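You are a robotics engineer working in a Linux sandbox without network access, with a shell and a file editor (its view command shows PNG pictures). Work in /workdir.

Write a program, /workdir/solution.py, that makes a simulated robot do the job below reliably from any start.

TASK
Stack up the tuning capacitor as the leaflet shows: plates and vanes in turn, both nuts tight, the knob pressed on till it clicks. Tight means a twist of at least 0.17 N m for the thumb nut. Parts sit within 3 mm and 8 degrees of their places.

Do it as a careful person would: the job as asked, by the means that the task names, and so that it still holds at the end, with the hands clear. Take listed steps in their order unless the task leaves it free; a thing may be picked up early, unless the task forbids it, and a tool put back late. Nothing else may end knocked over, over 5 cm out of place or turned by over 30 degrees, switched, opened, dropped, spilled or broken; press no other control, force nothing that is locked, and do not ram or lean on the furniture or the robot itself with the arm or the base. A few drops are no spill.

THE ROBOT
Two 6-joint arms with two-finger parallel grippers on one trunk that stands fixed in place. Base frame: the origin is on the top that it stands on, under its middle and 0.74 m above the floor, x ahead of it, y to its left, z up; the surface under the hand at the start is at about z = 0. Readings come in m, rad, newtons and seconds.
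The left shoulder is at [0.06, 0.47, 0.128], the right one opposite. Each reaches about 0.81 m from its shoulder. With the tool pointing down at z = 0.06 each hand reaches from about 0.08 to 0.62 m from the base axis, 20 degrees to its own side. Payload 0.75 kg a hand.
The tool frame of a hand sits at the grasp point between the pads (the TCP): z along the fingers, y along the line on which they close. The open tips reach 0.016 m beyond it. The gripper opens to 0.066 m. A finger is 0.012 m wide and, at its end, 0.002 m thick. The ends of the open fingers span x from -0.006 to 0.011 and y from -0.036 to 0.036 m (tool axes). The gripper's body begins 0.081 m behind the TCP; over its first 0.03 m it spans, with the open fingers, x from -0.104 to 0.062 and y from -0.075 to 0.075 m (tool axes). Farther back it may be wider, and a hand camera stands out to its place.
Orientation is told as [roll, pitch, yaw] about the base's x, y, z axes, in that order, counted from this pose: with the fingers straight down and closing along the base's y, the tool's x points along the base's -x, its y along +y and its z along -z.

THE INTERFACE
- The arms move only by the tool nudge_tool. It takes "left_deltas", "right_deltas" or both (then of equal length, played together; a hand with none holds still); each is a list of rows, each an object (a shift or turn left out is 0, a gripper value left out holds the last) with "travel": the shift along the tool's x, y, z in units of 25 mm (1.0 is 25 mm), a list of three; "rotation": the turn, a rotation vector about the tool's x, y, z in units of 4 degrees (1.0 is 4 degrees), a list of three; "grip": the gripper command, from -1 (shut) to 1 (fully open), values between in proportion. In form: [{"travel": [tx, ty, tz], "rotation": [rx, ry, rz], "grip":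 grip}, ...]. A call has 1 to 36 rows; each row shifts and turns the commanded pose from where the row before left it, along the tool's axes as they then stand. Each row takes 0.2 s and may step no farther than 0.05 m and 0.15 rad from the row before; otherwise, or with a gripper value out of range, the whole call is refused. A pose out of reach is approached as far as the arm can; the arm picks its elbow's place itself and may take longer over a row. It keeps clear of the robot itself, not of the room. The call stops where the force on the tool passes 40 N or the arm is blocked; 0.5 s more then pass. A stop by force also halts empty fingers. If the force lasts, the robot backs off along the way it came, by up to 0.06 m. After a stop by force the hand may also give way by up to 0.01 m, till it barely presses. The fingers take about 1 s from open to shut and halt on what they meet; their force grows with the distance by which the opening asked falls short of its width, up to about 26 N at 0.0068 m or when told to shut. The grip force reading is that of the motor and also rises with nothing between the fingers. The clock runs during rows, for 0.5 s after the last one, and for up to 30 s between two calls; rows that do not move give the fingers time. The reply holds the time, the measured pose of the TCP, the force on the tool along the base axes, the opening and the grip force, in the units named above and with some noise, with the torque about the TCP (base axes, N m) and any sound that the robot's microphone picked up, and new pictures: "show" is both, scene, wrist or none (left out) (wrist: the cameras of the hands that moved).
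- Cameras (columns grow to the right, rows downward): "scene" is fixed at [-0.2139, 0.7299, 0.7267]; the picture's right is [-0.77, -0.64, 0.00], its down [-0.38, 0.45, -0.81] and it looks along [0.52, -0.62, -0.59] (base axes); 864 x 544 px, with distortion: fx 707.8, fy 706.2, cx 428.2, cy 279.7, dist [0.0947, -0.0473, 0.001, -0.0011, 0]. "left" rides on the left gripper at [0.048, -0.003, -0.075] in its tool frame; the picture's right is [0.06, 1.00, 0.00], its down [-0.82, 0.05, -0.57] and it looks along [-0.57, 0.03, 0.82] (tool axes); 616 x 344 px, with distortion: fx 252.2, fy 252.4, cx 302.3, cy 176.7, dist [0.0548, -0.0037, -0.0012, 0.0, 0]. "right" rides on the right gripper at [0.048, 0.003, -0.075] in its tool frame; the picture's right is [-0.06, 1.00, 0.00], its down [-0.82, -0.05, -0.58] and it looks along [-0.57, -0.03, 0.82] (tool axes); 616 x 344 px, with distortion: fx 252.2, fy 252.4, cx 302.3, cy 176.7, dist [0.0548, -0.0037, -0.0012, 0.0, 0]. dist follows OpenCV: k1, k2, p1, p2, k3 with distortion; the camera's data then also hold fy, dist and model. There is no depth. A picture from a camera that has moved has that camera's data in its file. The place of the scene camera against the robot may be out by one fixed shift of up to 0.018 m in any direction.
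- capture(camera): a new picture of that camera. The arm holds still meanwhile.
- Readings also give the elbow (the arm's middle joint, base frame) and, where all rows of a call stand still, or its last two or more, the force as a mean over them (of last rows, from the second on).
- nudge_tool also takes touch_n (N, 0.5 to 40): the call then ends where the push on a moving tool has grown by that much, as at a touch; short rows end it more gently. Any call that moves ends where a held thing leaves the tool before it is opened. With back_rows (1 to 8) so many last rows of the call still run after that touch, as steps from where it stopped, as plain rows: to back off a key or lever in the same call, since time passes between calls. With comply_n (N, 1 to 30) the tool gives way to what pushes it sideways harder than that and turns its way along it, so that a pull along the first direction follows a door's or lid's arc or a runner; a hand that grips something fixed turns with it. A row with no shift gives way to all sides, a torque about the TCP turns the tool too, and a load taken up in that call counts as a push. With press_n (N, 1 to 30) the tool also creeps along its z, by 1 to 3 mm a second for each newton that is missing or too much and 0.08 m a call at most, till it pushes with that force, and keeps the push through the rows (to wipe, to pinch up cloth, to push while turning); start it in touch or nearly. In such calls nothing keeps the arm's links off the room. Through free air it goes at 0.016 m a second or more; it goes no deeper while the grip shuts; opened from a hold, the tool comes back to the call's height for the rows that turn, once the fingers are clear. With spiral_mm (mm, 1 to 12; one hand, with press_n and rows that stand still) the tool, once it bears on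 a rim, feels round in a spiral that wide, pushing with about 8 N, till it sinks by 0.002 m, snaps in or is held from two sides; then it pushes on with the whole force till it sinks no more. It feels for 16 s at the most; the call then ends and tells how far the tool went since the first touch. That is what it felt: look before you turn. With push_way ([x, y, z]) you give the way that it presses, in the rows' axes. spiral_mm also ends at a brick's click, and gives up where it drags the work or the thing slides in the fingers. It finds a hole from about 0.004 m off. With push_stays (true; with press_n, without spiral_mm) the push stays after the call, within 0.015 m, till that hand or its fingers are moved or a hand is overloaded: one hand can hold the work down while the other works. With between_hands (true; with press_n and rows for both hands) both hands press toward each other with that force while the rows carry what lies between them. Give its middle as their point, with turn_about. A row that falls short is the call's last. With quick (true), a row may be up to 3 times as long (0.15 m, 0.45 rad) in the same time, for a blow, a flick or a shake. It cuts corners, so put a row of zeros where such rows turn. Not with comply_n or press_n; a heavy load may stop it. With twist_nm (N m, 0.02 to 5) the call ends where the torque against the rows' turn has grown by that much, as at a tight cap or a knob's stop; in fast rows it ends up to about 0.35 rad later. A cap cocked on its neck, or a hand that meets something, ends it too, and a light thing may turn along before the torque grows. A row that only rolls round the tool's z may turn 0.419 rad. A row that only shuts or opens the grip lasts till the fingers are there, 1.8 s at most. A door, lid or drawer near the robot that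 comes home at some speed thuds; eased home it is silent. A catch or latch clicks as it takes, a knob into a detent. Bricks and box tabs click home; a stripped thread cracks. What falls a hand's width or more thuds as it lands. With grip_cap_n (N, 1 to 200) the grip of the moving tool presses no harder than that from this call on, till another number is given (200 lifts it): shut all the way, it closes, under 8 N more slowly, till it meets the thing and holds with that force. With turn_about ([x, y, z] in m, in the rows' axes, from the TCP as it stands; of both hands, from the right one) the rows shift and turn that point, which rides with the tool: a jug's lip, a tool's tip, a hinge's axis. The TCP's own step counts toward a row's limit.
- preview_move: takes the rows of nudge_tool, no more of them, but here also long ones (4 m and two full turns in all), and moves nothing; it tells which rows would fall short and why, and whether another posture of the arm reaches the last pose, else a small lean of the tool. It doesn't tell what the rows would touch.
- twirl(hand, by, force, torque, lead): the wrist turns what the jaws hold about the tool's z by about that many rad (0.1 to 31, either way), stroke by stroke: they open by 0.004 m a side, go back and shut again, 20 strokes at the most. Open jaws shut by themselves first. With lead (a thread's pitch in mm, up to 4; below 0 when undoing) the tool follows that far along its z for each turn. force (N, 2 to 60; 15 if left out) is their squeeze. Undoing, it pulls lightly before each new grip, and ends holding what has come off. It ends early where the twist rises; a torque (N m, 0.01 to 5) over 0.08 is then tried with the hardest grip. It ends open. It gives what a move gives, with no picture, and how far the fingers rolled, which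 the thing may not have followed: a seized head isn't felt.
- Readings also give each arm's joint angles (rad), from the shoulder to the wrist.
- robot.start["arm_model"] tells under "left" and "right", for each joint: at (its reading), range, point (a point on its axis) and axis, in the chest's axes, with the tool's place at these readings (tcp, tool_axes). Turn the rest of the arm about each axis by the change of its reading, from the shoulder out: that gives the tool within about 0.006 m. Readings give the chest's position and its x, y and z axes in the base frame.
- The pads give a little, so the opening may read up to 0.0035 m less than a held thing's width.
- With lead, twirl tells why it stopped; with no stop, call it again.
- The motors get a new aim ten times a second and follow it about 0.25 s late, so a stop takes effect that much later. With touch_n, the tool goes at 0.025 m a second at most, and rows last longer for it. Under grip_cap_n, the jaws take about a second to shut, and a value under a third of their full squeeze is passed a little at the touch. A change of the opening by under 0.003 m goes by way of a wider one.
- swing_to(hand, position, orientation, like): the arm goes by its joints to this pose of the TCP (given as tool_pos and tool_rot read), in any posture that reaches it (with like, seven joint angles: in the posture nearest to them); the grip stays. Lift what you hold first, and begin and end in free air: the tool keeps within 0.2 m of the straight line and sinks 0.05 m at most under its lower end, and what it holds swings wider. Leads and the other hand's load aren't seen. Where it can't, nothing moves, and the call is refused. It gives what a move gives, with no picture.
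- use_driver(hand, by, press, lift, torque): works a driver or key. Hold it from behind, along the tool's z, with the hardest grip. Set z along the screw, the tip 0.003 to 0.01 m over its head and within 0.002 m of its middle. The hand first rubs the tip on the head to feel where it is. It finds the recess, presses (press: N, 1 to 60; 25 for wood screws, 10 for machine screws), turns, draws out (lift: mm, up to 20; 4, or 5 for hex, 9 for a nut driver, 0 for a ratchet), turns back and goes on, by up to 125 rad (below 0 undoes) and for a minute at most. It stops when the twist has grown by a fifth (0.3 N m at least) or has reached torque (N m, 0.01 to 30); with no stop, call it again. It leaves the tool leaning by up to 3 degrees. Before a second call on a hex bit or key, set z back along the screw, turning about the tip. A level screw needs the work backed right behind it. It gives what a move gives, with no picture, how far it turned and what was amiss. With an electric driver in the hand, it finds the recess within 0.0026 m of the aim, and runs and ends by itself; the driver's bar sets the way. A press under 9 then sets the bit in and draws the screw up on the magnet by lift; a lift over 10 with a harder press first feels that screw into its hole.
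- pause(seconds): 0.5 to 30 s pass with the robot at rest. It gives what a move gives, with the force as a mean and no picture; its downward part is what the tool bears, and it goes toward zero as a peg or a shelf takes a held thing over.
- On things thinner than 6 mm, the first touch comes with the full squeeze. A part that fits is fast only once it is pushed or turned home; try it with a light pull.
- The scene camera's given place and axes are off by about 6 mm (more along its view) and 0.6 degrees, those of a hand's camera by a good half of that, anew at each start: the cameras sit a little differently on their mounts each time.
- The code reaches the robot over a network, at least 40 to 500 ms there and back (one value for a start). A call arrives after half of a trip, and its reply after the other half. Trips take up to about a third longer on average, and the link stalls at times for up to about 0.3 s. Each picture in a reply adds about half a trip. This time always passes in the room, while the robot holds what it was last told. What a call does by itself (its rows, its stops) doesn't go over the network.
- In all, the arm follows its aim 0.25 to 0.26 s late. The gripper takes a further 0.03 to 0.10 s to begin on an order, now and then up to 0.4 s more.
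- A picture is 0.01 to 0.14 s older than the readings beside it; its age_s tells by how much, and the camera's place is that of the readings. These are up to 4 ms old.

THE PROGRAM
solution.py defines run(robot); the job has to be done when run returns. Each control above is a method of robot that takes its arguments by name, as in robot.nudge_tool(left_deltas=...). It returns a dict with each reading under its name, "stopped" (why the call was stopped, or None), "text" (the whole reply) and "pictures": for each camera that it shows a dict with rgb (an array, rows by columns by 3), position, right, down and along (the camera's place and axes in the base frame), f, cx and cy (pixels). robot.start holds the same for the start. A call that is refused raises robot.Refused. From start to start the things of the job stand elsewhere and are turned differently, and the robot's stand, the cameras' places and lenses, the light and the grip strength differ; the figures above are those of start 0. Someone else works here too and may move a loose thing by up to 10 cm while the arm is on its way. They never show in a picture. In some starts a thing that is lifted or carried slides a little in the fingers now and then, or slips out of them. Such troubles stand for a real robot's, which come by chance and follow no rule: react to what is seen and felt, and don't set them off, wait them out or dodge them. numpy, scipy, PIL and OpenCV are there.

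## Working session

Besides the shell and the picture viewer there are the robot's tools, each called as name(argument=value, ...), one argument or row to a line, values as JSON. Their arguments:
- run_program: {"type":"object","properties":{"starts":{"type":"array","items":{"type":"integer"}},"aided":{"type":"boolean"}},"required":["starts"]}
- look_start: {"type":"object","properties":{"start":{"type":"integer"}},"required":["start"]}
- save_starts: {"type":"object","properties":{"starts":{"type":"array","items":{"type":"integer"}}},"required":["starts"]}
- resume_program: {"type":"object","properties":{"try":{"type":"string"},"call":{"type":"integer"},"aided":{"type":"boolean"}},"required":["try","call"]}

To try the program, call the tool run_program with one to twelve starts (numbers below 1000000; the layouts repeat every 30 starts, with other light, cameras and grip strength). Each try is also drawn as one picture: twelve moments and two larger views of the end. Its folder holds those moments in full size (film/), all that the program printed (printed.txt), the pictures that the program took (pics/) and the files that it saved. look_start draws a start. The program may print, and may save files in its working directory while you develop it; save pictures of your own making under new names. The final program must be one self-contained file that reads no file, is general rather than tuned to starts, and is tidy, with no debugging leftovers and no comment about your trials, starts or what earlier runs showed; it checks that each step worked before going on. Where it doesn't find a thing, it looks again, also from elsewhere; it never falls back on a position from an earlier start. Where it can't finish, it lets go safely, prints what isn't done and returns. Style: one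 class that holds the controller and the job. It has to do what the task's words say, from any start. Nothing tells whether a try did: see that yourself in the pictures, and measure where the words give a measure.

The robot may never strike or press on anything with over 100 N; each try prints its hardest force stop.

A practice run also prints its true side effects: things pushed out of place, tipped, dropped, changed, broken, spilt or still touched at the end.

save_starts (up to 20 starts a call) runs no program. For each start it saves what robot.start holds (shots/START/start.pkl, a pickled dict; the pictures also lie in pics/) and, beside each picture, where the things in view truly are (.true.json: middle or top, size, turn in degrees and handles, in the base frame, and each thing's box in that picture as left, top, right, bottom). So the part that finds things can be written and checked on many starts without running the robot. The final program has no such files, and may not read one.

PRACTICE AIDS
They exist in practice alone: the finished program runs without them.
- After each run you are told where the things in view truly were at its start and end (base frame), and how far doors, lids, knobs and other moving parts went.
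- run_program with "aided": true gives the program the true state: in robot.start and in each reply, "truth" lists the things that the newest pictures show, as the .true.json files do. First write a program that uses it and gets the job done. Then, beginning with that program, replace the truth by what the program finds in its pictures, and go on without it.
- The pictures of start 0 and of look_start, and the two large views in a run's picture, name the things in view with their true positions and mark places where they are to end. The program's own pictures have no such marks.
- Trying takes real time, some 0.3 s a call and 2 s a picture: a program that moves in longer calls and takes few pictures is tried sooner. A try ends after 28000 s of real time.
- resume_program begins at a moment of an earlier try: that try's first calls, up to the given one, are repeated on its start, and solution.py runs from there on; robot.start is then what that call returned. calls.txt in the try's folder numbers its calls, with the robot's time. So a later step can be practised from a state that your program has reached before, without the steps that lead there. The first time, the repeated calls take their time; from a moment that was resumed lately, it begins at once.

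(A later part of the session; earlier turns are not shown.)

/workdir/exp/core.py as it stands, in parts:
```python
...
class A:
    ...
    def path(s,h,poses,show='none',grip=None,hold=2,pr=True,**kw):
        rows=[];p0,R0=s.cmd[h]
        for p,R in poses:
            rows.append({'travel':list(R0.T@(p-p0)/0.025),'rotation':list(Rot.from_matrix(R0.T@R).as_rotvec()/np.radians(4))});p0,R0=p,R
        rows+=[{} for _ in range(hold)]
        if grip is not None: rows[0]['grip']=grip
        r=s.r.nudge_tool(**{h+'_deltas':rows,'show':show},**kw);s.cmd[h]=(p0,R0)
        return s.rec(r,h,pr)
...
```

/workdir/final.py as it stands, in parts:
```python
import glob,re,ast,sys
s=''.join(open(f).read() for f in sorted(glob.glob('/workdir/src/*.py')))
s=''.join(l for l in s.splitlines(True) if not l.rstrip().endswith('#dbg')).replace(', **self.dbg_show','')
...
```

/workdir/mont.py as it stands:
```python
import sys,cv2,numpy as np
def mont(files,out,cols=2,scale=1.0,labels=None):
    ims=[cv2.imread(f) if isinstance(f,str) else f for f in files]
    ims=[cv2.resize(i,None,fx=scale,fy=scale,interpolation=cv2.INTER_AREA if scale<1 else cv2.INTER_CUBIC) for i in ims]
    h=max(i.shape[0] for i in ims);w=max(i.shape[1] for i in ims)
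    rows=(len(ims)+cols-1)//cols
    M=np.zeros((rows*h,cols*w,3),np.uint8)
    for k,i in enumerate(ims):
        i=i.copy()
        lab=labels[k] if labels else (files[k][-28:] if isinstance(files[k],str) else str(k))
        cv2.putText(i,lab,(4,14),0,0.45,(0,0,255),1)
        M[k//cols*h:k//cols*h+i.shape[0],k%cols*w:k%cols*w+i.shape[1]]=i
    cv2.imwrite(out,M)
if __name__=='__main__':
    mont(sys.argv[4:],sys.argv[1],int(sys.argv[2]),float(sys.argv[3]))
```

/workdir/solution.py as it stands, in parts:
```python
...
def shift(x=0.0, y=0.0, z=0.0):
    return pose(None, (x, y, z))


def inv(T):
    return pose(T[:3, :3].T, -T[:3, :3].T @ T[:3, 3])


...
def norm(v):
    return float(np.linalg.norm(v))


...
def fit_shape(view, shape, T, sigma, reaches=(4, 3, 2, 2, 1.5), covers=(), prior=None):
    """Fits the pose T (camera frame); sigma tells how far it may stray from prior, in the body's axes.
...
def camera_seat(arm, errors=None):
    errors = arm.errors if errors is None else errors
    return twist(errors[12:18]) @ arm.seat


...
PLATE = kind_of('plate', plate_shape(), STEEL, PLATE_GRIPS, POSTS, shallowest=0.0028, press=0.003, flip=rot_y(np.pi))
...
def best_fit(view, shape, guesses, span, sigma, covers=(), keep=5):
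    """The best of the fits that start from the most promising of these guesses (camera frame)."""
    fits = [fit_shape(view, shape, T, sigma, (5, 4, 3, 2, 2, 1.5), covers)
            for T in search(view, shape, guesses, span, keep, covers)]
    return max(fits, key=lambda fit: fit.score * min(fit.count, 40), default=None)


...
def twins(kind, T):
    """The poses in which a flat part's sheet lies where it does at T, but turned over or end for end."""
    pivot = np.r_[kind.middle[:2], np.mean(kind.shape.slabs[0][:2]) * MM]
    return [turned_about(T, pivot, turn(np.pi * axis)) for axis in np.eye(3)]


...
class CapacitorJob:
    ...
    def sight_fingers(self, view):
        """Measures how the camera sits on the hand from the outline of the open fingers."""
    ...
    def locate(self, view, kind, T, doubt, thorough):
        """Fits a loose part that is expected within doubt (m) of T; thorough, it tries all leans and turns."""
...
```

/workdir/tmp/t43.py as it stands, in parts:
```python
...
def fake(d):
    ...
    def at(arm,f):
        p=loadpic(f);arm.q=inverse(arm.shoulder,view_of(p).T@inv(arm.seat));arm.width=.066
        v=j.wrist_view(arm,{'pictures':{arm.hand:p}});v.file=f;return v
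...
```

View /workdir/tmp/m4.png

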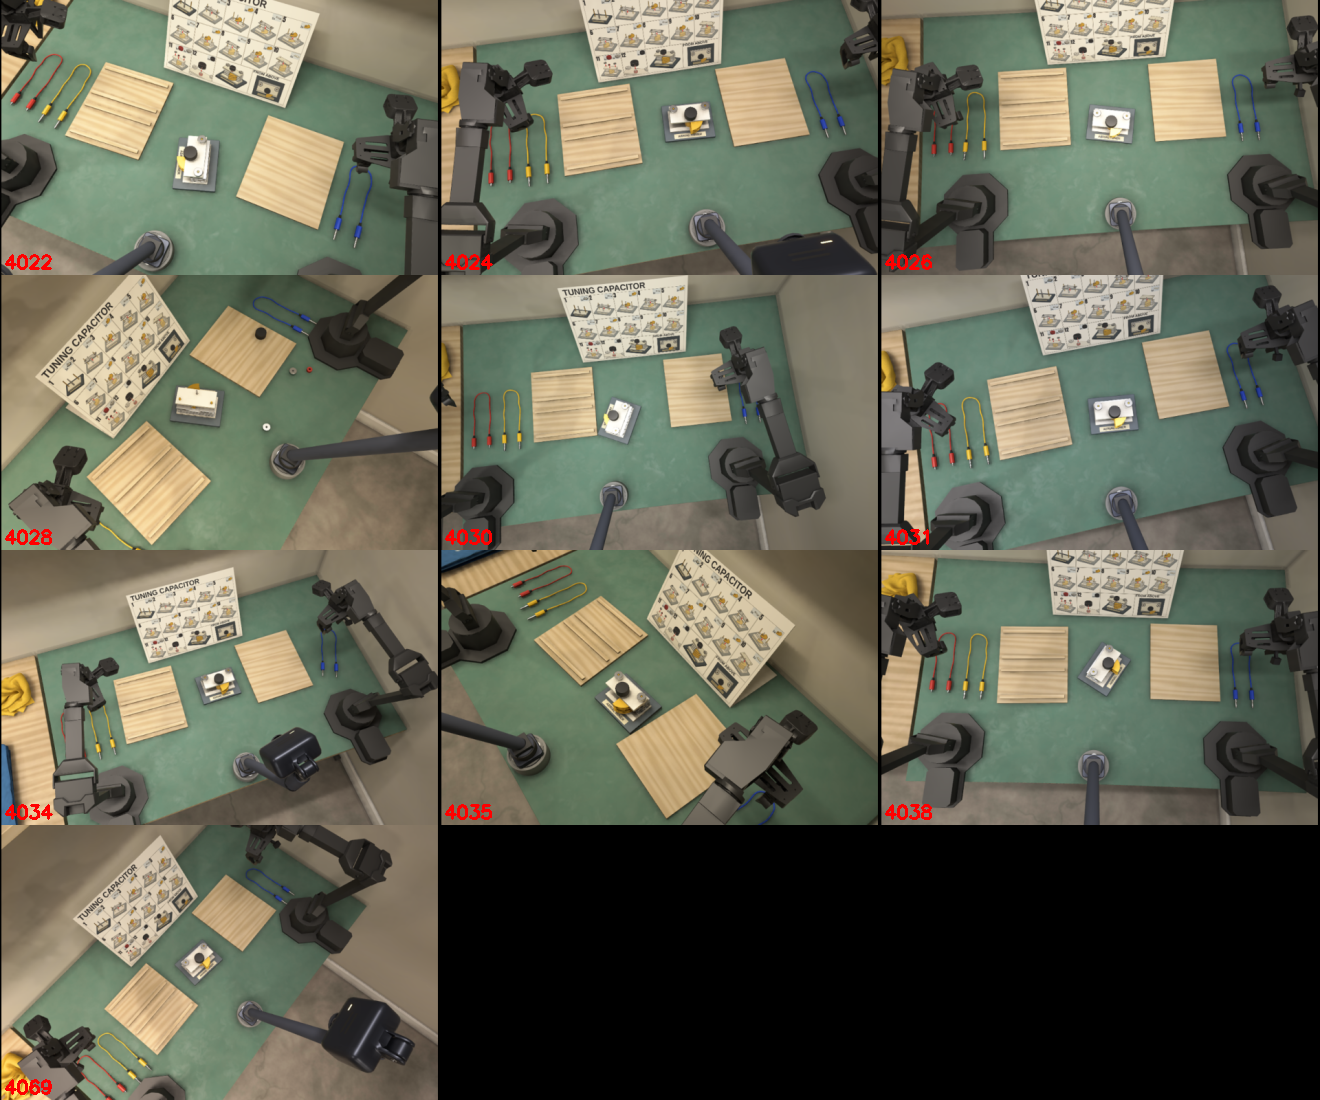

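View /workdir/tmp/m1.png

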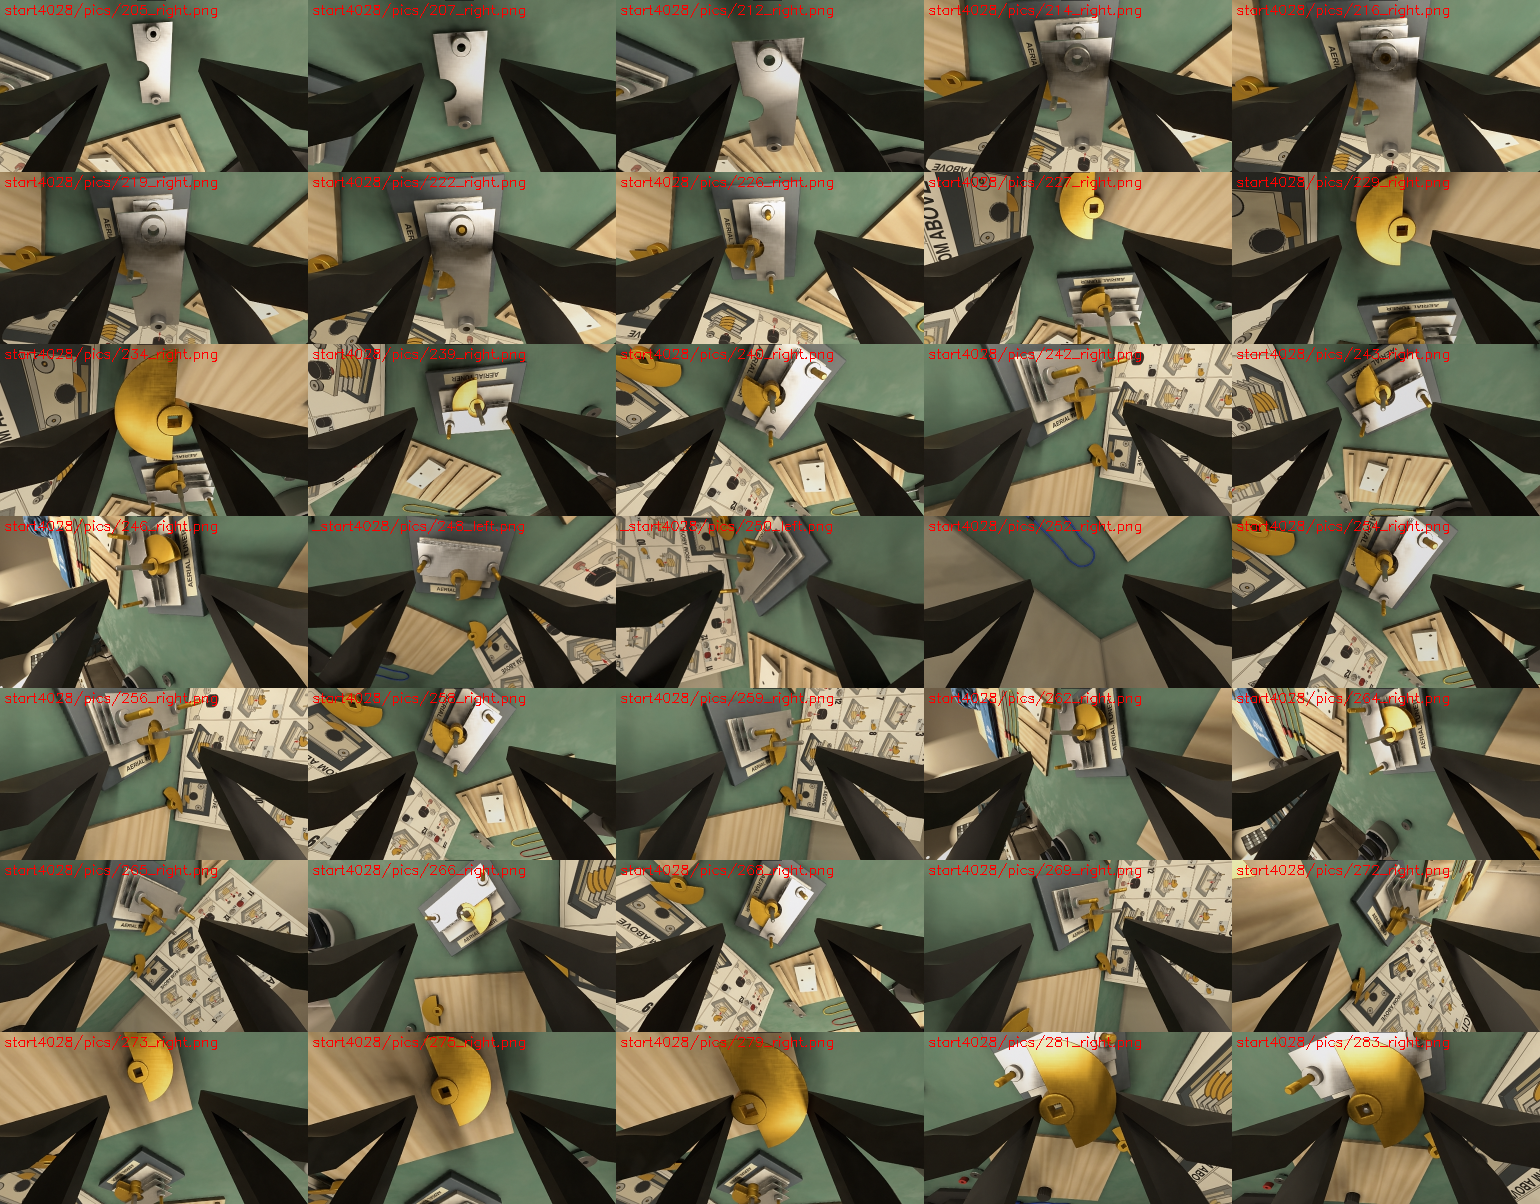

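```bash
cd /workdir && sed -n '/^def plate_shape/,/^def vane_shape/p;/^def twins/,/^OPEN/p;/^def fit_shape/,/^def edge_responses/p;/^def placed_fit/,/^def mat_mask/p;/    def locate/,/    def base_below/p' solution.py
```

```text
def plate_shape():
    """The notched plate; its origin lies midway between the feet of its two bosses."""
    shape = new_shape()
    front, back, radius, notch = -22.62, 21.72, 15.83, (0, -23.17)
    a = np.arcsin((front - notch[1]) / radius)
    x = radius * np.cos(a)
    curves = [line((-58, front), (-x, front), 16), arc(notch, radius, 20, np.pi - a, a),
              line((x, front), (58, front), 16), *rectangle(-58, 58, front, back, 40, 16)[1:]]
    sheet = within(-58, 58, front, back)
    add_slab(shape, curves, 3.2, 4.3, lambda u, v: np.minimum(sheet(u, v), np.hypot(u, v - notch[1]) - radius))
    for side in (-1, 1):
        add_rod(shape, (side * POST_X, 0), 8, 4.3, 12, 24, 3)
        add_rim(shape, [arc((side * POST_X, 0), 3.34, 14)], 12)
        add_rod(shape, (side * POST_X, 0), 8, 0, 3.2, 0, 0)
        add_rim(shape, [arc((side * POST_X, 0), 8, 24), arc((side * POST_X, 0), 3.34, 14)], 0, -1)
    return shape


def vane_shape():
def fit_shape(view, shape, T, sigma, reaches=(4, 3, 2, 2, 1.5), covers=(), prior=None):
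    """Fits the pose T (camera frame); sigma tells how far it may stray from prior, in the body's axes.

    Gives the pose, the share of its edges that were found, their number, and what they tell of the pose.
    For a round body all directions count alike, so that one straight edge does not pass for it.
    """
    prior = T if prior is None else prior
    stiffness = np.diag(1 / np.asarray(sigma, float) ** 2)
    information = np.zeros((6, 6))
    for reach in reaches:
        points, pixels, normals = seen_edges(view, shape, T, covers)
        if len(points) < 8:
            break
        offset, strength = find_edges(view, pixels, normals, np.ceil(reach), 0.6 * reach)
        steps = project(view, np.array([apply(T @ nudge, points) for nudge in NUDGES]))
        J = ((steps - pixels) * normals).sum(2).T / 1e-5
        stray = twist_of(inv(prior) @ T)
        x = np.zeros(6)
        for scale in (0.6 * reach, 0.35 * reach, 0.25 * reach):
            w = np.minimum(strength / 15, 1) / (1 + ((offset - J @ x) / scale) ** 2) ** 2 / (0.4 + scale) ** 2
            information = J.T @ (w[:, None] * J)
            x = np.linalg.solve(information + stiffness, J.T @ (w * offset) - stiffness @ stray)
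        T = T @ twist(x)
    points, pixels, normals = seen_edges(view, shape, T, covers)
    if len(points) < 8:
        return Record(T=T, score=0.0, count=0, information=np.zeros((6, 6)))
    offset, strength = find_edges(view, pixels, normals, 2, 1)
    alike = (np.abs(normals @ normals.T) > 0.92).sum(1) if shape.round else np.ones(len(points))
    score = np.average(np.minimum(strength / 8, 1) * np.exp(-0.5 * (offset / 0.7) ** 2),
                       weights=1 / np.maximum(alike, 4))
    return Record(T=T, score=float(score), count=len(points), information=information)


def edge_responses(view):
def placed_fit(view, kind, fit):
    """A fit in the base frame, with its uncertainty in the base's axes; small things are unsure in depth."""
    T = view.T @ fit.T
    both = np.kron(np.eye(2), T[:3, :3])
    depth = np.r_[T[:3, 3] - view.T[:3, 3], 0, 0, 0] * 0.00015 / kind.radius
    spread = both @ covariance(fit, [0.0004] * 3 + [0.004] * 3) @ both.T + np.outer(depth, depth)
    return Record(T=T, spread=spread, score=fit.score)


def fuse(kind, a, b):
    """The pose that agrees best with two fits of the same part; the later one, b, if they disagree."""
    rot = align(a.T[:3, 2], b.T[:3, 2]) if kind.round else b.T[:3, :3] @ a.T[:3, :3].T
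    step = np.r_[b.T[:3, 3] - a.T[:3, 3], turn_of(rot)]
    weighed = np.linalg.solve(a.spread + b.spread, step)
    if step @ weighed > 60:
        return b
    step = a.spread @ weighed
    return Record(T=pose(turn(step[3:]) @ a.T[:3, :3], a.T[:3, 3] + step[:3]), score=max(a.score, b.score),
                  spread=a.spread @ np.linalg.solve(a.spread + b.spread, b.spread))


# ---------------------------------------------------------------- the table from above

CELL = 0.003
GRID = np.stack(np.meshgrid(np.arange(0, 0.84, CELL), np.arange(-0.78, 0.78, CELL), 0.0, indexing='ij'), -1)[:, :, 0]
SURVEY = ((0.22, 0.4, -2.62), (0.38, 0.4, -2.62), (0.3, 0.1, -1.05),
          (0.45, 0.4, 0.52), (0.38, 0.4, 1.05), (0.38, 0.2, 2.09))
SEARCHES = ((0.15, 0.3), (-0.35, 0.24), (0.6, 0.24), (-0.75, 0.2), (1.0, 0.2))  # turn and height of further surveys


def mat_mask(view):
def twins(kind, T):
    """The poses in which a flat part's sheet lies where it does at T, but turned over or end for end."""
    pivot = np.r_[kind.middle[:2], np.mean(kind.shape.slabs[0][:2]) * MM]
    return [turned_about(T, pivot, turn(np.pi * axis)) for axis in np.eye(3)]


# ---------------------------------------------------------------- the controller and the job

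OPEN, ASTRIDE = 0.066, 0.042
    def locate(self, view, kind, T, doubt, thorough):
        """Fits a loose part that is expected within doubt (m) of T; thorough, it tries all leans and turns."""
        middle = apply(T, kind.middle)
        if not thorough:
            rotations = [T[:3, :3] @ turn(tip) for tip in 0.1 * np.vstack([np.zeros(3), np.eye(3), -np.eye(3)])]
            heights = middle[2] + np.array([-0.003, 0.003])
        else:
            leans = (0.2, 0.45, 0.8, 1.57) + (2.4,) * (kind is NUT) if kind.round else (0.2, 0.42)
            tips = [np.eye(3)] + [turn(rot_z(a)[:, 0] * lean) for lean in leans
                                  for a in np.arange(0, 6.2, np.pi / (8 if lean == 1.57 else 4))]
            upward = T if kind.flip is None or T[2, 2] > 0 else T @ pose(kind.flip)
            yaws = (0,) if kind.round else yaw_of(upward) + np.array([-0.09, 0, 0.09])
            rotations = [tip @ rot_z(yaw) for tip in tips for yaw in yaws]
            heights = (0.006, 0.014, 0.022) if kind.round else (0.008, 0.019)
        back = inv(view.T)
        guesses = [back @ pose(rot, (*middle[:2], z) - rot @ kind.middle) for rot in rotations for z in heights]
        span = min(doubt * view.f[0] / norm(apply(back, middle)) + 3, 50)
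        covers = [(stacked_shape(self.stack) if norm(middle - self.base[:3, 3]) < 0.12 else BASE.shape,
                   back @ self.base)]
        fit = best_fit(view, kind.shape, guesses, span, [0.01] * 3 + [0.2] * 3, covers, 8)
        if kind.round:
            upright = [back @ shift(*middle[:2], z - kind.middle[2]) for z in heights]
            fit = plainer(best_fit(view, kind.shape, upright, span, [0.01] * 3 + [0.005] * 3, covers), fit)
            if kind is NUT and fit is not None and norm(fit.T[:3, 3]) < 0.24:
                flipped = [turned_about(T, kind.middle, rot_y(np.pi)) for T in upright]
                other = best_fit(view, kind.shape, flipped, span, [0.01] * 3 + [0.005] * 3, covers)
                fit = other if other is not None and other.score > max(0.62, fit.score - 0.12) else fit
        elif thorough and kind.flip is not None and any(part.kind is kind for part in self.lost):
            flipped = [turned_about(T, kind.middle, kind.flip) for T in guesses]
            other = best_fit(view, kind.shape, flipped, span, [0.01] * 3 + [0.2] * 3, covers, 8)
            fit = other if fit is None or other is not None and other.score > fit.score + 0.04 else fit
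        if fit is None or fit.score < kind.least_score or fit.count < 25:
            return None
        return placed_fit(view, kind, fit)

    def sight_part(self, view, part, least):
        """Improves what is known of a part's pose by a close view; tells whether the part is there."""
        seen = self.locate(view, part.kind, part.T, 0.005, False) if part.views or part.astray is not None else None
        if part.astray is not None and (seen is None or seen.score < 0.7 or facing(view, part.kind, seen.T) < 0.5):
            base = self.base_below(view)
            part.T = part.T if base is None else base @ part.astray
            return True
        if seen is None or seen.score < 0.7:
            fits = [seen, self.locate(view, part.kind, part.T, 0.015, True)]
            seen = max((fit for fit in fits if fit is not None), key=lambda fit: fit.score, default=None)
        if (seen is None or seen.score < least
                or seen.score + colour_merit(view, part.kind, seen.T) < part.kind.least_score - 0.08):
            return False
        seen = seen if part.spread is None else fuse(part.kind, part, seen)
        part.T, part.spread, part.score, part.views = seen.T, seen.spread, seen.score, part.views[-3:] + [view]
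        sight = apply(part.T, part.kind.middle) - view.T[:3, 3]
        part.T = shift(*sight / sight[2] * max(0.0, -0.001 - lowest_point(part))) @ part.T
        return True

    def examine(self, part):
        """Looks from several sides at a small part that shows poorly from above; tells whether it is there."""
        def score(view):
            fit = self.locate(view, part.kind, part.T, 0.015, True)
            return 0 if fit is None else fit.score

        views = self.look_around(apply(part.T, part.kind.middle), 0.17, 3) if part.kind.round else []
        part.spread = None
        return bool(views) and self.sight_part(max(views, key=score), part, part.kind.sure_score - 0.05)

    def base_below(self, view):
```

```bash
cd /workdir && python mont.py tmp/m1.png 3 0.8 $(for n in 291 293 298 300 305 311 313 317 319 322 327 332; do echo runs/043_start4028/pics/${n}_left.png; done); sed -n '/    def put_down/,/    def thread/p' solution.py
```

```text
    def put_down(self, arm, keep_off=(), taker=None):
        """Sets the carried part flat on a free piece of the mat, to be gripped anew from there."""
        if overturned(arm.load):
            arm = self.hand_over(arm)
        load, keep_off = arm.load, list(keep_off)
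        for _ in range(4):
            goal = self.plan_put_down(arm, keep_off, taker or arm)
            if goal is None:
                break
            if self.travel(arm, readings_for(arm, shift(z=0.05) @ goal), still=0):
                self.slide(arm, shift(z=0.05) @ goal, shift(z=-0.002) @ goal, step=0.007)
            T = true_tool(arm, arm.q)
            if norm(T[:3, 3] - goal[:3, 3]) < 0.022:
                arm.load, rests = None, T @ load.T
                self.set_grip(arm, load.width + 0.014)
                self.retreat(arm, shift(z=0.02) @ T @ shift(z=-0.04), still=0)
                self.parts.append(new_part(load.kind, flat(*rests[:2, 3], yaw_of(rests)), 0.7))
                self.parts[-1].failures = load.part.failures + 0.3
                return
            keep_off.append(goal[:3, 3] * (1, 1, 0))
            self.rise(arm, 0.1)
        raise Unfinished(f'there is no place to put the {load.kind.name} down')

    # ------------------------------------------------------------ putting parts on

    def thread(self, arm, step):
```

View /workdir/tmp/m1.png

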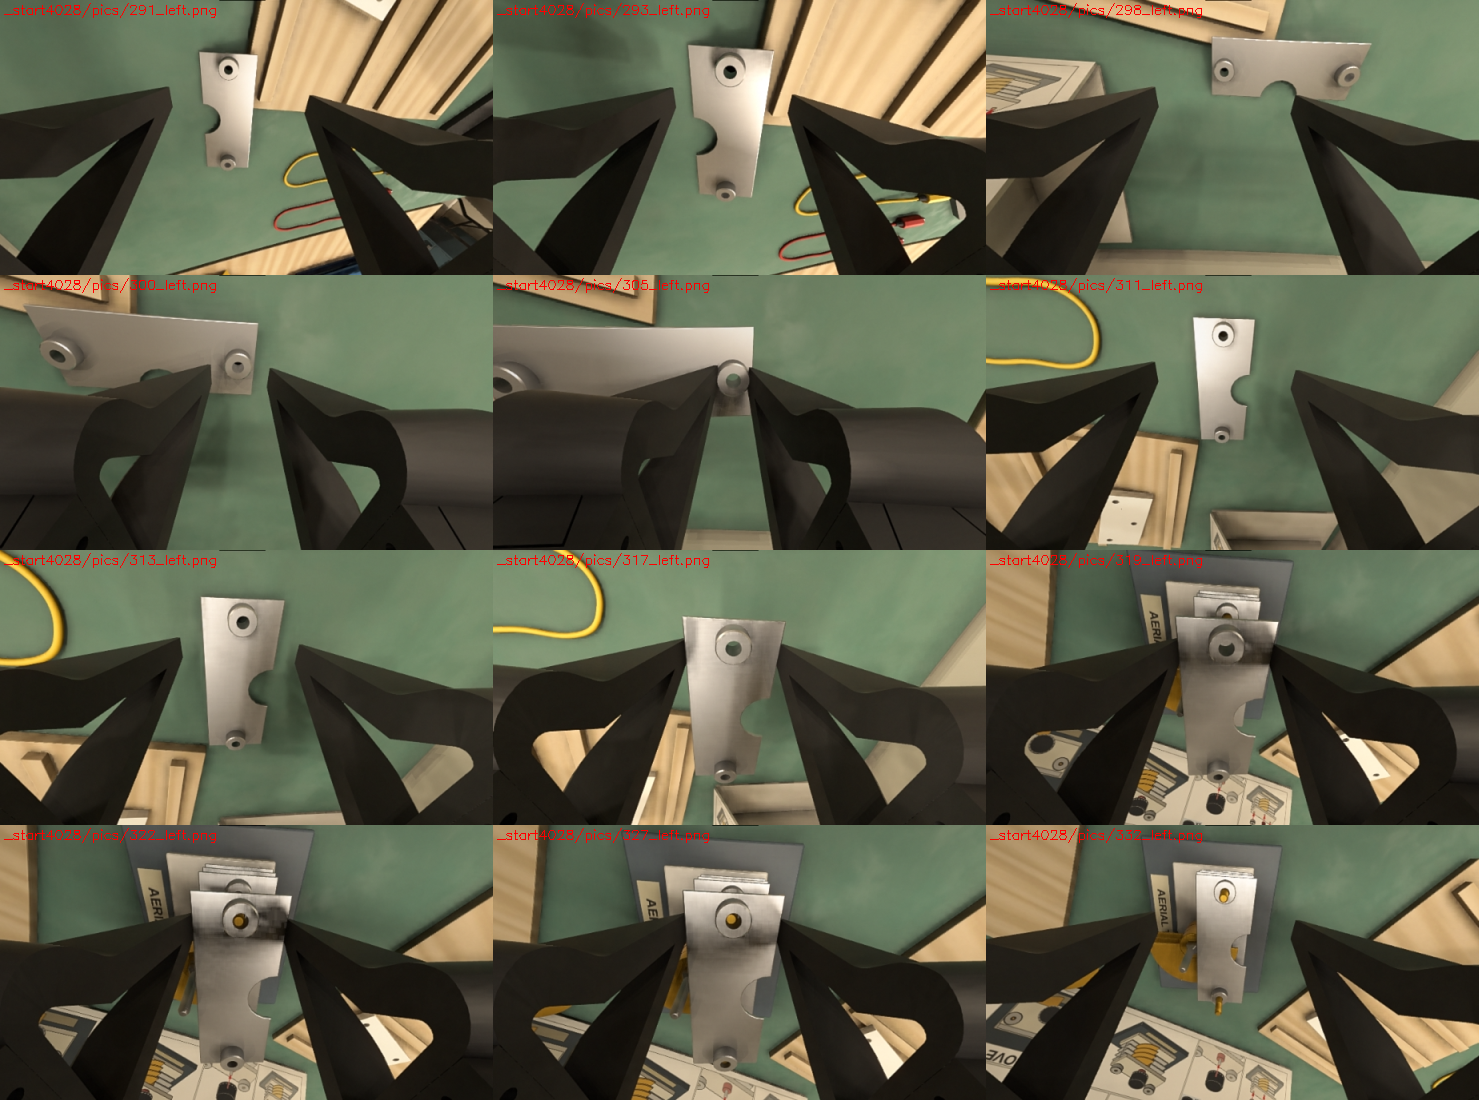

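```bash
cd /workdir && cmp solution.py tmp/final_v4.py && diff -rq src tmp/src_v4; grep -n "twins(" solution.py; sed -n '/^def same_way/,/^def overlap/p;/    def find_parts/,/    def astray_in/p' solution.py; cat tmp/v.py; nproc
```

```text
1089:def twins(kind, T):
2363:            if covered > 0.3 or any(likeness(part.T, twin) > 0.5 for T in known for twin in (T, *twins(kind, T))):
2376:        part = max((part, *(joint_fit(views, kind, T, capacitor) for T in twins(kind, part.T))), key=merit)
def same_way(plan, arm, T):
    """Whether a grasp by this arm at T is approached as the planned one is."""
    return arm is plan.arm and norm(turn_of(inv(plan.T) @ T)) < 0.3


def overlap(a, b):
    def find_parts(self, views, least):
        """Searches these views for the parts that are missing, the big kinds first; runners-up are kept as spares."""
        aboves = [above for above in map(from_above, views) if above is not None]
        tables = [self.open_table(above) for above in aboves]
        for kind in (END_PLATE, PLATE, VANE, KNOB, NUT, COLLAR):
            missing, known, places, found = self.missing(kind), len(self.spares), [], []
            for above, table in zip(aboves, tables) if missing > 0 else ():
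                above.allowed = table & self.unclaimed(above)
                places += likely_places(above, kind, 4)
            for place in sorted(places, key=lambda place: -place.merit)[:12 + 6 * missing]:
                if sum(part.score > 0.8 for part in found) >= missing:
                    break
                if not any(overlap(part, new_part(kind, place.T)) for part in found if part.score > 0.7 or kind.round):
                    found.append(self.spot(place, kind, aboves))
            for part in found:
                part.score -= 0.08 * sum(other.kind is kind and overlap(part, other) for other in self.lost)
            for part in sorted(found, key=lambda part: -part.score):
                on_top = part.score > 0.75 and not kind.round and any(other.kind is kind for other in self.lost)
                rivals = [other for other in self.parts + self.spares[known:] if other.kind is kind or not on_top]
                if part.score > 0.35 and not any(overlap(part, other) for other in rivals):
                    (self.parts if part.score > least and self.missing(kind) > 0 else self.spares).append(part)

    def spot(self, place, kind, aboves):
        """The part at a likely place, scored by shape and colour; a small one is judged in several views.

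        A gleaming plate looks much like the end plate, which therefore has to show whole and unlike a plate.
        """
        def judged(view, T):
            fit = self.locate(view, kind, T, 0.01, True)
            if fit is None or abs(apply(fit.T, kind.middle)[2] - 0.012) > 0.035:
                return new_part(kind, T, 0.3)
            score = min(fit.score + colour_merit(view, kind, fit.T), 0.2 + 1.4 * facing(view, kind, fit.T))
            return new_part(kind, fit.T, score)

        turns = [np.eye(4)] + [turned_about(np.eye(4), kind.middle, rot_z(np.pi))] * (len(kind.holes) > 1)
        part = max((judged(place.view, place.T @ about) for about in turns), key=lambda part: part.score)
        if kind is END_PLATE and part.score > 0.4:
            shown = shows(place.view, project(place.view, apply(inv(place.view.T) @ part.T, kind.points))).mean()
            instead = Record(view=place.view, T=place.T @ shift(*(kind.middle - PLATE.middle)[:2]))
            part.score -= 0.3 * (1 - shown) + max(0.0, self.spot(instead, PLATE, aboves).score - 0.6)
        if kind.round and part.score > 0.4:
            middle = apply(place.T, kind.middle)
            others = [above.view for above in aboves
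                      if above.view is not place.view and open_at(above, middle, kind.radius)]
            others.sort(key=lambda view: norm(view.T[:3, 3] - middle))
            others = [judged(view, place.T) for view in others[:2]]
            score = (sum(other.score for other in (part, *others)) + 0.2) / (1.3 + len(others))
            part = max((part, *others), key=lambda part: part.score)
            part.score = score
        return part

    def astray_in(self, views, kind):
exec(open('dev.py').read())
def crop(f,c,r=45,sc=3):
    im=cv2.imread(f+'.png');im=cv2.copyMakeBorder(im,r,r,r,r,0);x,y=map(int,c);return cv2.resize(im[y:y+2*r,x:x+2*r],None,fx=sc,fy=sc,interpolation=cv2.INTER_CUBIC)
def pic(L,i): return list(L[i]['files'].values())[0]
def jobof(L):
    j=CapacitorJob.__new__(CapacitorJob);j.say=lambda *a:None;j.stack=[];j.parts=[];j.spares=[];j.lost=[];j.log=[];j.base=None
    j.arms=[Record(hand=h,shoulder=np.array([.06,.47*s,.128]),side=s,errors=np.zeros(21),load=None,seat=inv(read_pose(L[0],h))@load(L[0]['files'][h]).T) for h,s in(('left',1),('right',-1))]
    return j
def viewat(j,L,i,errors=None):
    r=L[i];h=list(r['files'])[0];a=j.arms[h=='right'];a.errors=(errors or r['state']['errors'])[h];k=i
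    while h+'_tool_pos' not in L[k]: k-=1
    a.q=inverse(a.shoulder,read_pose(L[k],h));a.width=L[k][h+'_grip_width'];j.base=r['state']['base']
    return j.wrist_view(a,{'pictures':{h:loadpic(r['files'][h])}})
def nearest(v,r,name):
    T=[t for t in r['truth'] if t['name']==name]
    return min(T,key=lambda t:norm(t['centre']-v.T[:3,3])) if T else None
def joint(V,Ts,make,par,free,sig,reaches=(3,2,2,1.5,1.5,1.5)):
    par=dict(par);Ts=list(Ts);T0=list(Ts)
    for reach in reaches:
        S=make(par);Sk=[make({**par,k:par[k]+.01}) for k in free];H=np.eye(len(free))*1.;g=np.zeros(len(free));R=[]
        for i,v in enumerate(V):
            Ts[i]=T=fit_shape(v,S,Ts[i],sig,(reach,),prior=T0[i]).T;eye=inv(T)[:3,3]
            P,tg,seen=outline(S,eye);pl=apply(T,P);uv=project(v,pl);seen&=shows(v,uv);al=project(v,pl+tg@T[:3,:3].T*1e-4)-uv;al/=np.linalg.norm(al,axis=1)[:,None]+1e-9
            P,uv,n=P[seen],uv[seen],np.c_[al[seen,1],-al[seen,0]];off,st=find_edges(v,uv,n,np.ceil(reach),.6*reach)
            J=((np.array([project(v,apply(T@twist(d),P)) for d in np.eye(6)*1e-5])-uv)*n).sum(2).T/1e-5
            K=((np.array([project(v,apply(T,outline(s,eye)[0][seen])) for s in Sk])-uv)*n).sum(2).T/.01
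            w=np.minimum(st/15,1)/(1+(off/(.35*reach))**2)**2/.25;A=np.linalg.inv(J.T@(w[:,None]*J)+np.diag(1/np.square(sig)));B=K.T@(w[:,None]*J)
            pr=J.T@(w*off)-twist_of(inv(T0[i])@T)/np.square(sig)
            H+=K.T@(w[:,None]*K)-B@A@B.T;g+=K.T@(w*off)-B@A@pr;R.append(off[st>0])
        x=np.linalg.solve(H,g)*1.3
        for k,d in zip(free,x): par[k]+=d
    sd=np.sqrt(np.diag(np.linalg.inv(H)))
    print(' '.join(f'{k}={par[k]:.2f}({s:.2f})' for k,s in zip(free,sd)),'mad',np.median(np.abs(np.concatenate(R))).round(3))
    return par,Ts
2
```

```bash
cd /workdir && python - <<'E'
import glob
def sub(a,b):
    p=[f for f in glob.glob('src/*.py') if a in open(f).read()];assert len(p)==1,a;s=open(p[0]).read();assert s.count(a)==1;open(p[0],'w').write(s.replace(a,b))
sub('''def placed_fit(view, kind, fit):''','''def notch_side(view, fit, covers):
    """Only its notch tells a plate's ends apart: gives the fit end for end if that is clearly the better one."""
    other = fit_shape(view, PLATE.shape, twins(PLATE, fit.T)[2], [0.01] * 3 + [0.2] * 3, covers=covers)
    return other if other.score > fit.score + 0.03 else fit


def placed_fit(view, kind, fit):''')
sub('''        if fit is None or fit.score < kind.least_score or fit.count < 25:
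''','''        if kind is PLATE and fit is not None and norm(fit.T[:3, 3]) < 0.24:
            fit = notch_side(view, fit, covers)
        if fit is None or fit.score < kind.least_score or fit.count < 25:
''')
E
python final.py; diff solution.py tmp/final_v4.py; cp solution.py tmp/final_v5.py; cp tmp/final_v4.py solution.py
cat > tmp/t56.py <<'E'
exec(open('tmp/t43.py').read())
import time;t0=time.time();out=[]
runs=sorted(os.path.basename(f) for f in glob.glob('runs/04[013]_*'))[::-1][int(sys.argv[1])::2]
for d in runs:
    if time.time()-t0>70: break
    j=fake(d);j.find_parts=lambda V,l:None;j.clear_map=lambda:None
    for a in j.arms:
        a.seat_score=0;j.sight_fingers(j.at(a,j.F[a.hand][0]))
    j.base=shift(3,3,0)
    for a in j.arms:
        N={int(os.path.basename(f)[:3]):f for f in j.F[a.hand]}
        for n,f in N.items():
            if n<45 or n+2 not in N or n+1 in N or n+3 in N or n+4 in N or n-2 in N and n-1 not in N: continue
            v=j.at(a,f)
            if v.T[2,3]>.2: continue
            G=[inv(camera_seat(a))@shift(z=.075)@inv(g.T) for g in PLATE.grips[:12]]
            fit=best_fit(v,PLATE.shape,G,20,[.01]*3+[.2]*3,(),3)
            if fit is None or fit.score<.55: continue
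            T=v.T@fit.T;o=fit_shape(v,PLATE.shape,twins(PLATE,fit.T)[2],[.01]*3+[.2]*3)
            r=[j.locate(v,PLATE,X,.005,False) for X in (T,twins(PLATE,T)[2])]
            same=None not in r and r[0].T[:3,0]@r[1].T[:3,0]>0
            out.append((round(abs(fit.score-o.score),3),round(max(fit.score,o.score),2),bool(same),round(norm(fit.T[:3,3]),2),d[2:3]+d[-4:],n))
out.sort();print(len(out),'agree',sum(x[2] for x in out),'median gap',out[len(out)//2][0],'max dist',max(x[3] for x in out));print(*out[:5],sep='\n');print([x for x in out if x[4]=='34028' and x[5]>280])
E
export OMP_NUM_THREADS=1 OPENBLAS_NUM_THREADS=1; (timeout 110 python tmp/t56.py 0 > tmp/o0.txt 2>&1 & timeout 110 python tmp/t56.py 1 > tmp/o1.txt 2>&1; wait); cat tmp/o0.txt tmp/o1.txt
```

```text
unused ['__init__']
attrs never read set() {None}
2567 lines; >120: 0 >130: 0
822,827d821
< def notch_side(view, fit, covers):
<     """Only its notch tells a plate's ends apart: gives the fit end for end if that is clearly the better one."""
<     other = fit_shape(view, PLATE.shape, twins(PLATE, fit.T)[2], [0.01] * 3 + [0.2] * 3, covers=covers)
<     return other if other.score > fit.score + 0.03 else fit
< 
< 
1470,1471d1463
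<         if kind is PLATE and fit is not None and norm(fit.T[:3, 3]) < 0.24:
<             fit = notch_side(view, fit, covers)
Traceback (most recent call last):
  File "/workdir/tmp/t56.py", line 8, in <module>
    a.seat_score=0;j.sight_fingers(j.at(a,j.F[a.hand][0]))
                                   ~~~~^^^^^^^^^^^^^^^^^^
  File "<string>", line 11, in at
  File "/workdir/tmp/JOB.py", line 247, in wrist_view
    view.T = true_tool(arm, arm.q) @ camera_seat(arm)
             ~~~~~~~~~^^^^^^^^^^^^
  File "/workdir/src/d_arm.py", line 59, in true_tool
    return stand(errors) @ forward(arm.shoulder, q + errors[:6] + errors[6:12] * weight_torques(q))
                                                 ~~^~~~~~~~~~~~
TypeError: unsupported operand type(s) for +: 'NoneType' and 'float'
43 agree 43 median gap 0.202 max dist 0.2
(0.152, 0.91, True, 0.18, '34022', 94)
(0.164, 0.87, True, 0.18, '04048', 231)
(0.17, 0.81, True, 0.19, '04027', 138)
(0.172, 0.82, True, 0.18, '04048', 174)
(0.174, 0.91, True, 0.19, '34022', 138)
[]
```

```bash
cd /workdir && python - <<'E'
s=open('tmp/t56.py').read()
s=s.replace("        a.seat_score=0;j.sight_fingers(j.at(a,j.F[a.hand][0]))","        a.seat_score=0;j.sight_fingers(j.at(a,j.F[a.hand][2]))")
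s=s.replace("            v=j.at(a,f)\n","            try: v=j.at(a,f)\n            except TypeError: continue\n")
open('tmp/t56.py','w').write(s)
E
export OMP_NUM_THREADS=1 OPENBLAS_NUM_THREADS=1; (timeout 100 python tmp/t56.py 0 > tmp/o0.txt 2>&1 & timeout 100 python tmp/t56.py 1 > tmp/o1.txt 2>&1; wait); cat tmp/o0.txt tmp/o1.txt
```

```text
53 agree 53 median gap 0.197 max dist 0.19
(0.049, 0.72, True, 0.18, '34028', 115)
(0.155, 0.88, True, 0.19, '34028', 73)
(0.16, 0.9, True, 0.19, '34028', 291)
(0.167, 0.82, True, 0.18, '04044', 154)
(0.174, 0.9, True, 0.17, '34028', 155)
[(0.16, 0.9, True, 0.19, '34028', 291), (0.197, 0.93, True, 0.19, '34028', 311)]
43 agree 43 median gap 0.201 max dist 0.2
(0.152, 0.91, True, 0.18, '34022', 94)
(0.161, 0.87, True, 0.18, '04048', 231)
(0.168, 0.81, True, 0.19, '04027', 138)
(0.171, 0.82, True, 0.18, '04048', 174)
(0.174, 0.94, True, 0.19, '34038', 127)
[]
```

```bash
cd /workdir && sed -i 's/return other if other.score > fit.score + 0.03 else fit/return other if other.score > max(0.6, fit.score + 0.05) else fit/' src/*.py && python final.py && diff solution.py tmp/final_v4.py; cp solution.py tmp/final_v5.py && cp -r src tmp/src_v5
export OMP_NUM_THREADS=1 OPENBLAS_NUM_THREADS=1; sed -i 's/t0>70/t0>20/' tmp/t56.py; (timeout 50 python tmp/t56.py 0 > tmp/o0.txt 2>&1 & timeout 50 python tmp/t56.py 1 > tmp/o1.txt 2>&1; wait); head -2 tmp/o0.txt tmp/o1.txt; tail -1 tmp/o0.txt; python -c "import solution" && cmp solution.py tmp/final_v5.py
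```

```text
unused ['__init__']
attrs never read set() {None}
2567 lines; >120: 0 >130: 0
822,827d821
< def notch_side(view, fit, covers):
<     """Only its notch tells a plate's ends apart: gives the fit end for end if that is clearly the better one."""
<     other = fit_shape(view, PLATE.shape, twins(PLATE, fit.T)[2], [0.01] * 3 + [0.2] * 3, covers=covers)
<     return other if other.score > max(0.6, fit.score + 0.05) else fit
< 
< 
1470,1471d1463
<         if kind is PLATE and fit is not None and norm(fit.T[:3, 3]) < 0.24:
<             fit = notch_side(view, fit, covers)
==> tmp/o0.txt <==
29 agree 29 median gap 0.202 max dist 0.19
(0.049, 0.72, True, 0.18, '34028', 115)

==> tmp/o1.txt <==
19 agree 19 median gap 0.202 max dist 0.19
(0.152, 0.91, True, 0.18, '34022', 94)
[(0.16, 0.9, True, 0.19, '34028', 291), (0.197, 0.93, True, 0.19, '34028', 311)]
```

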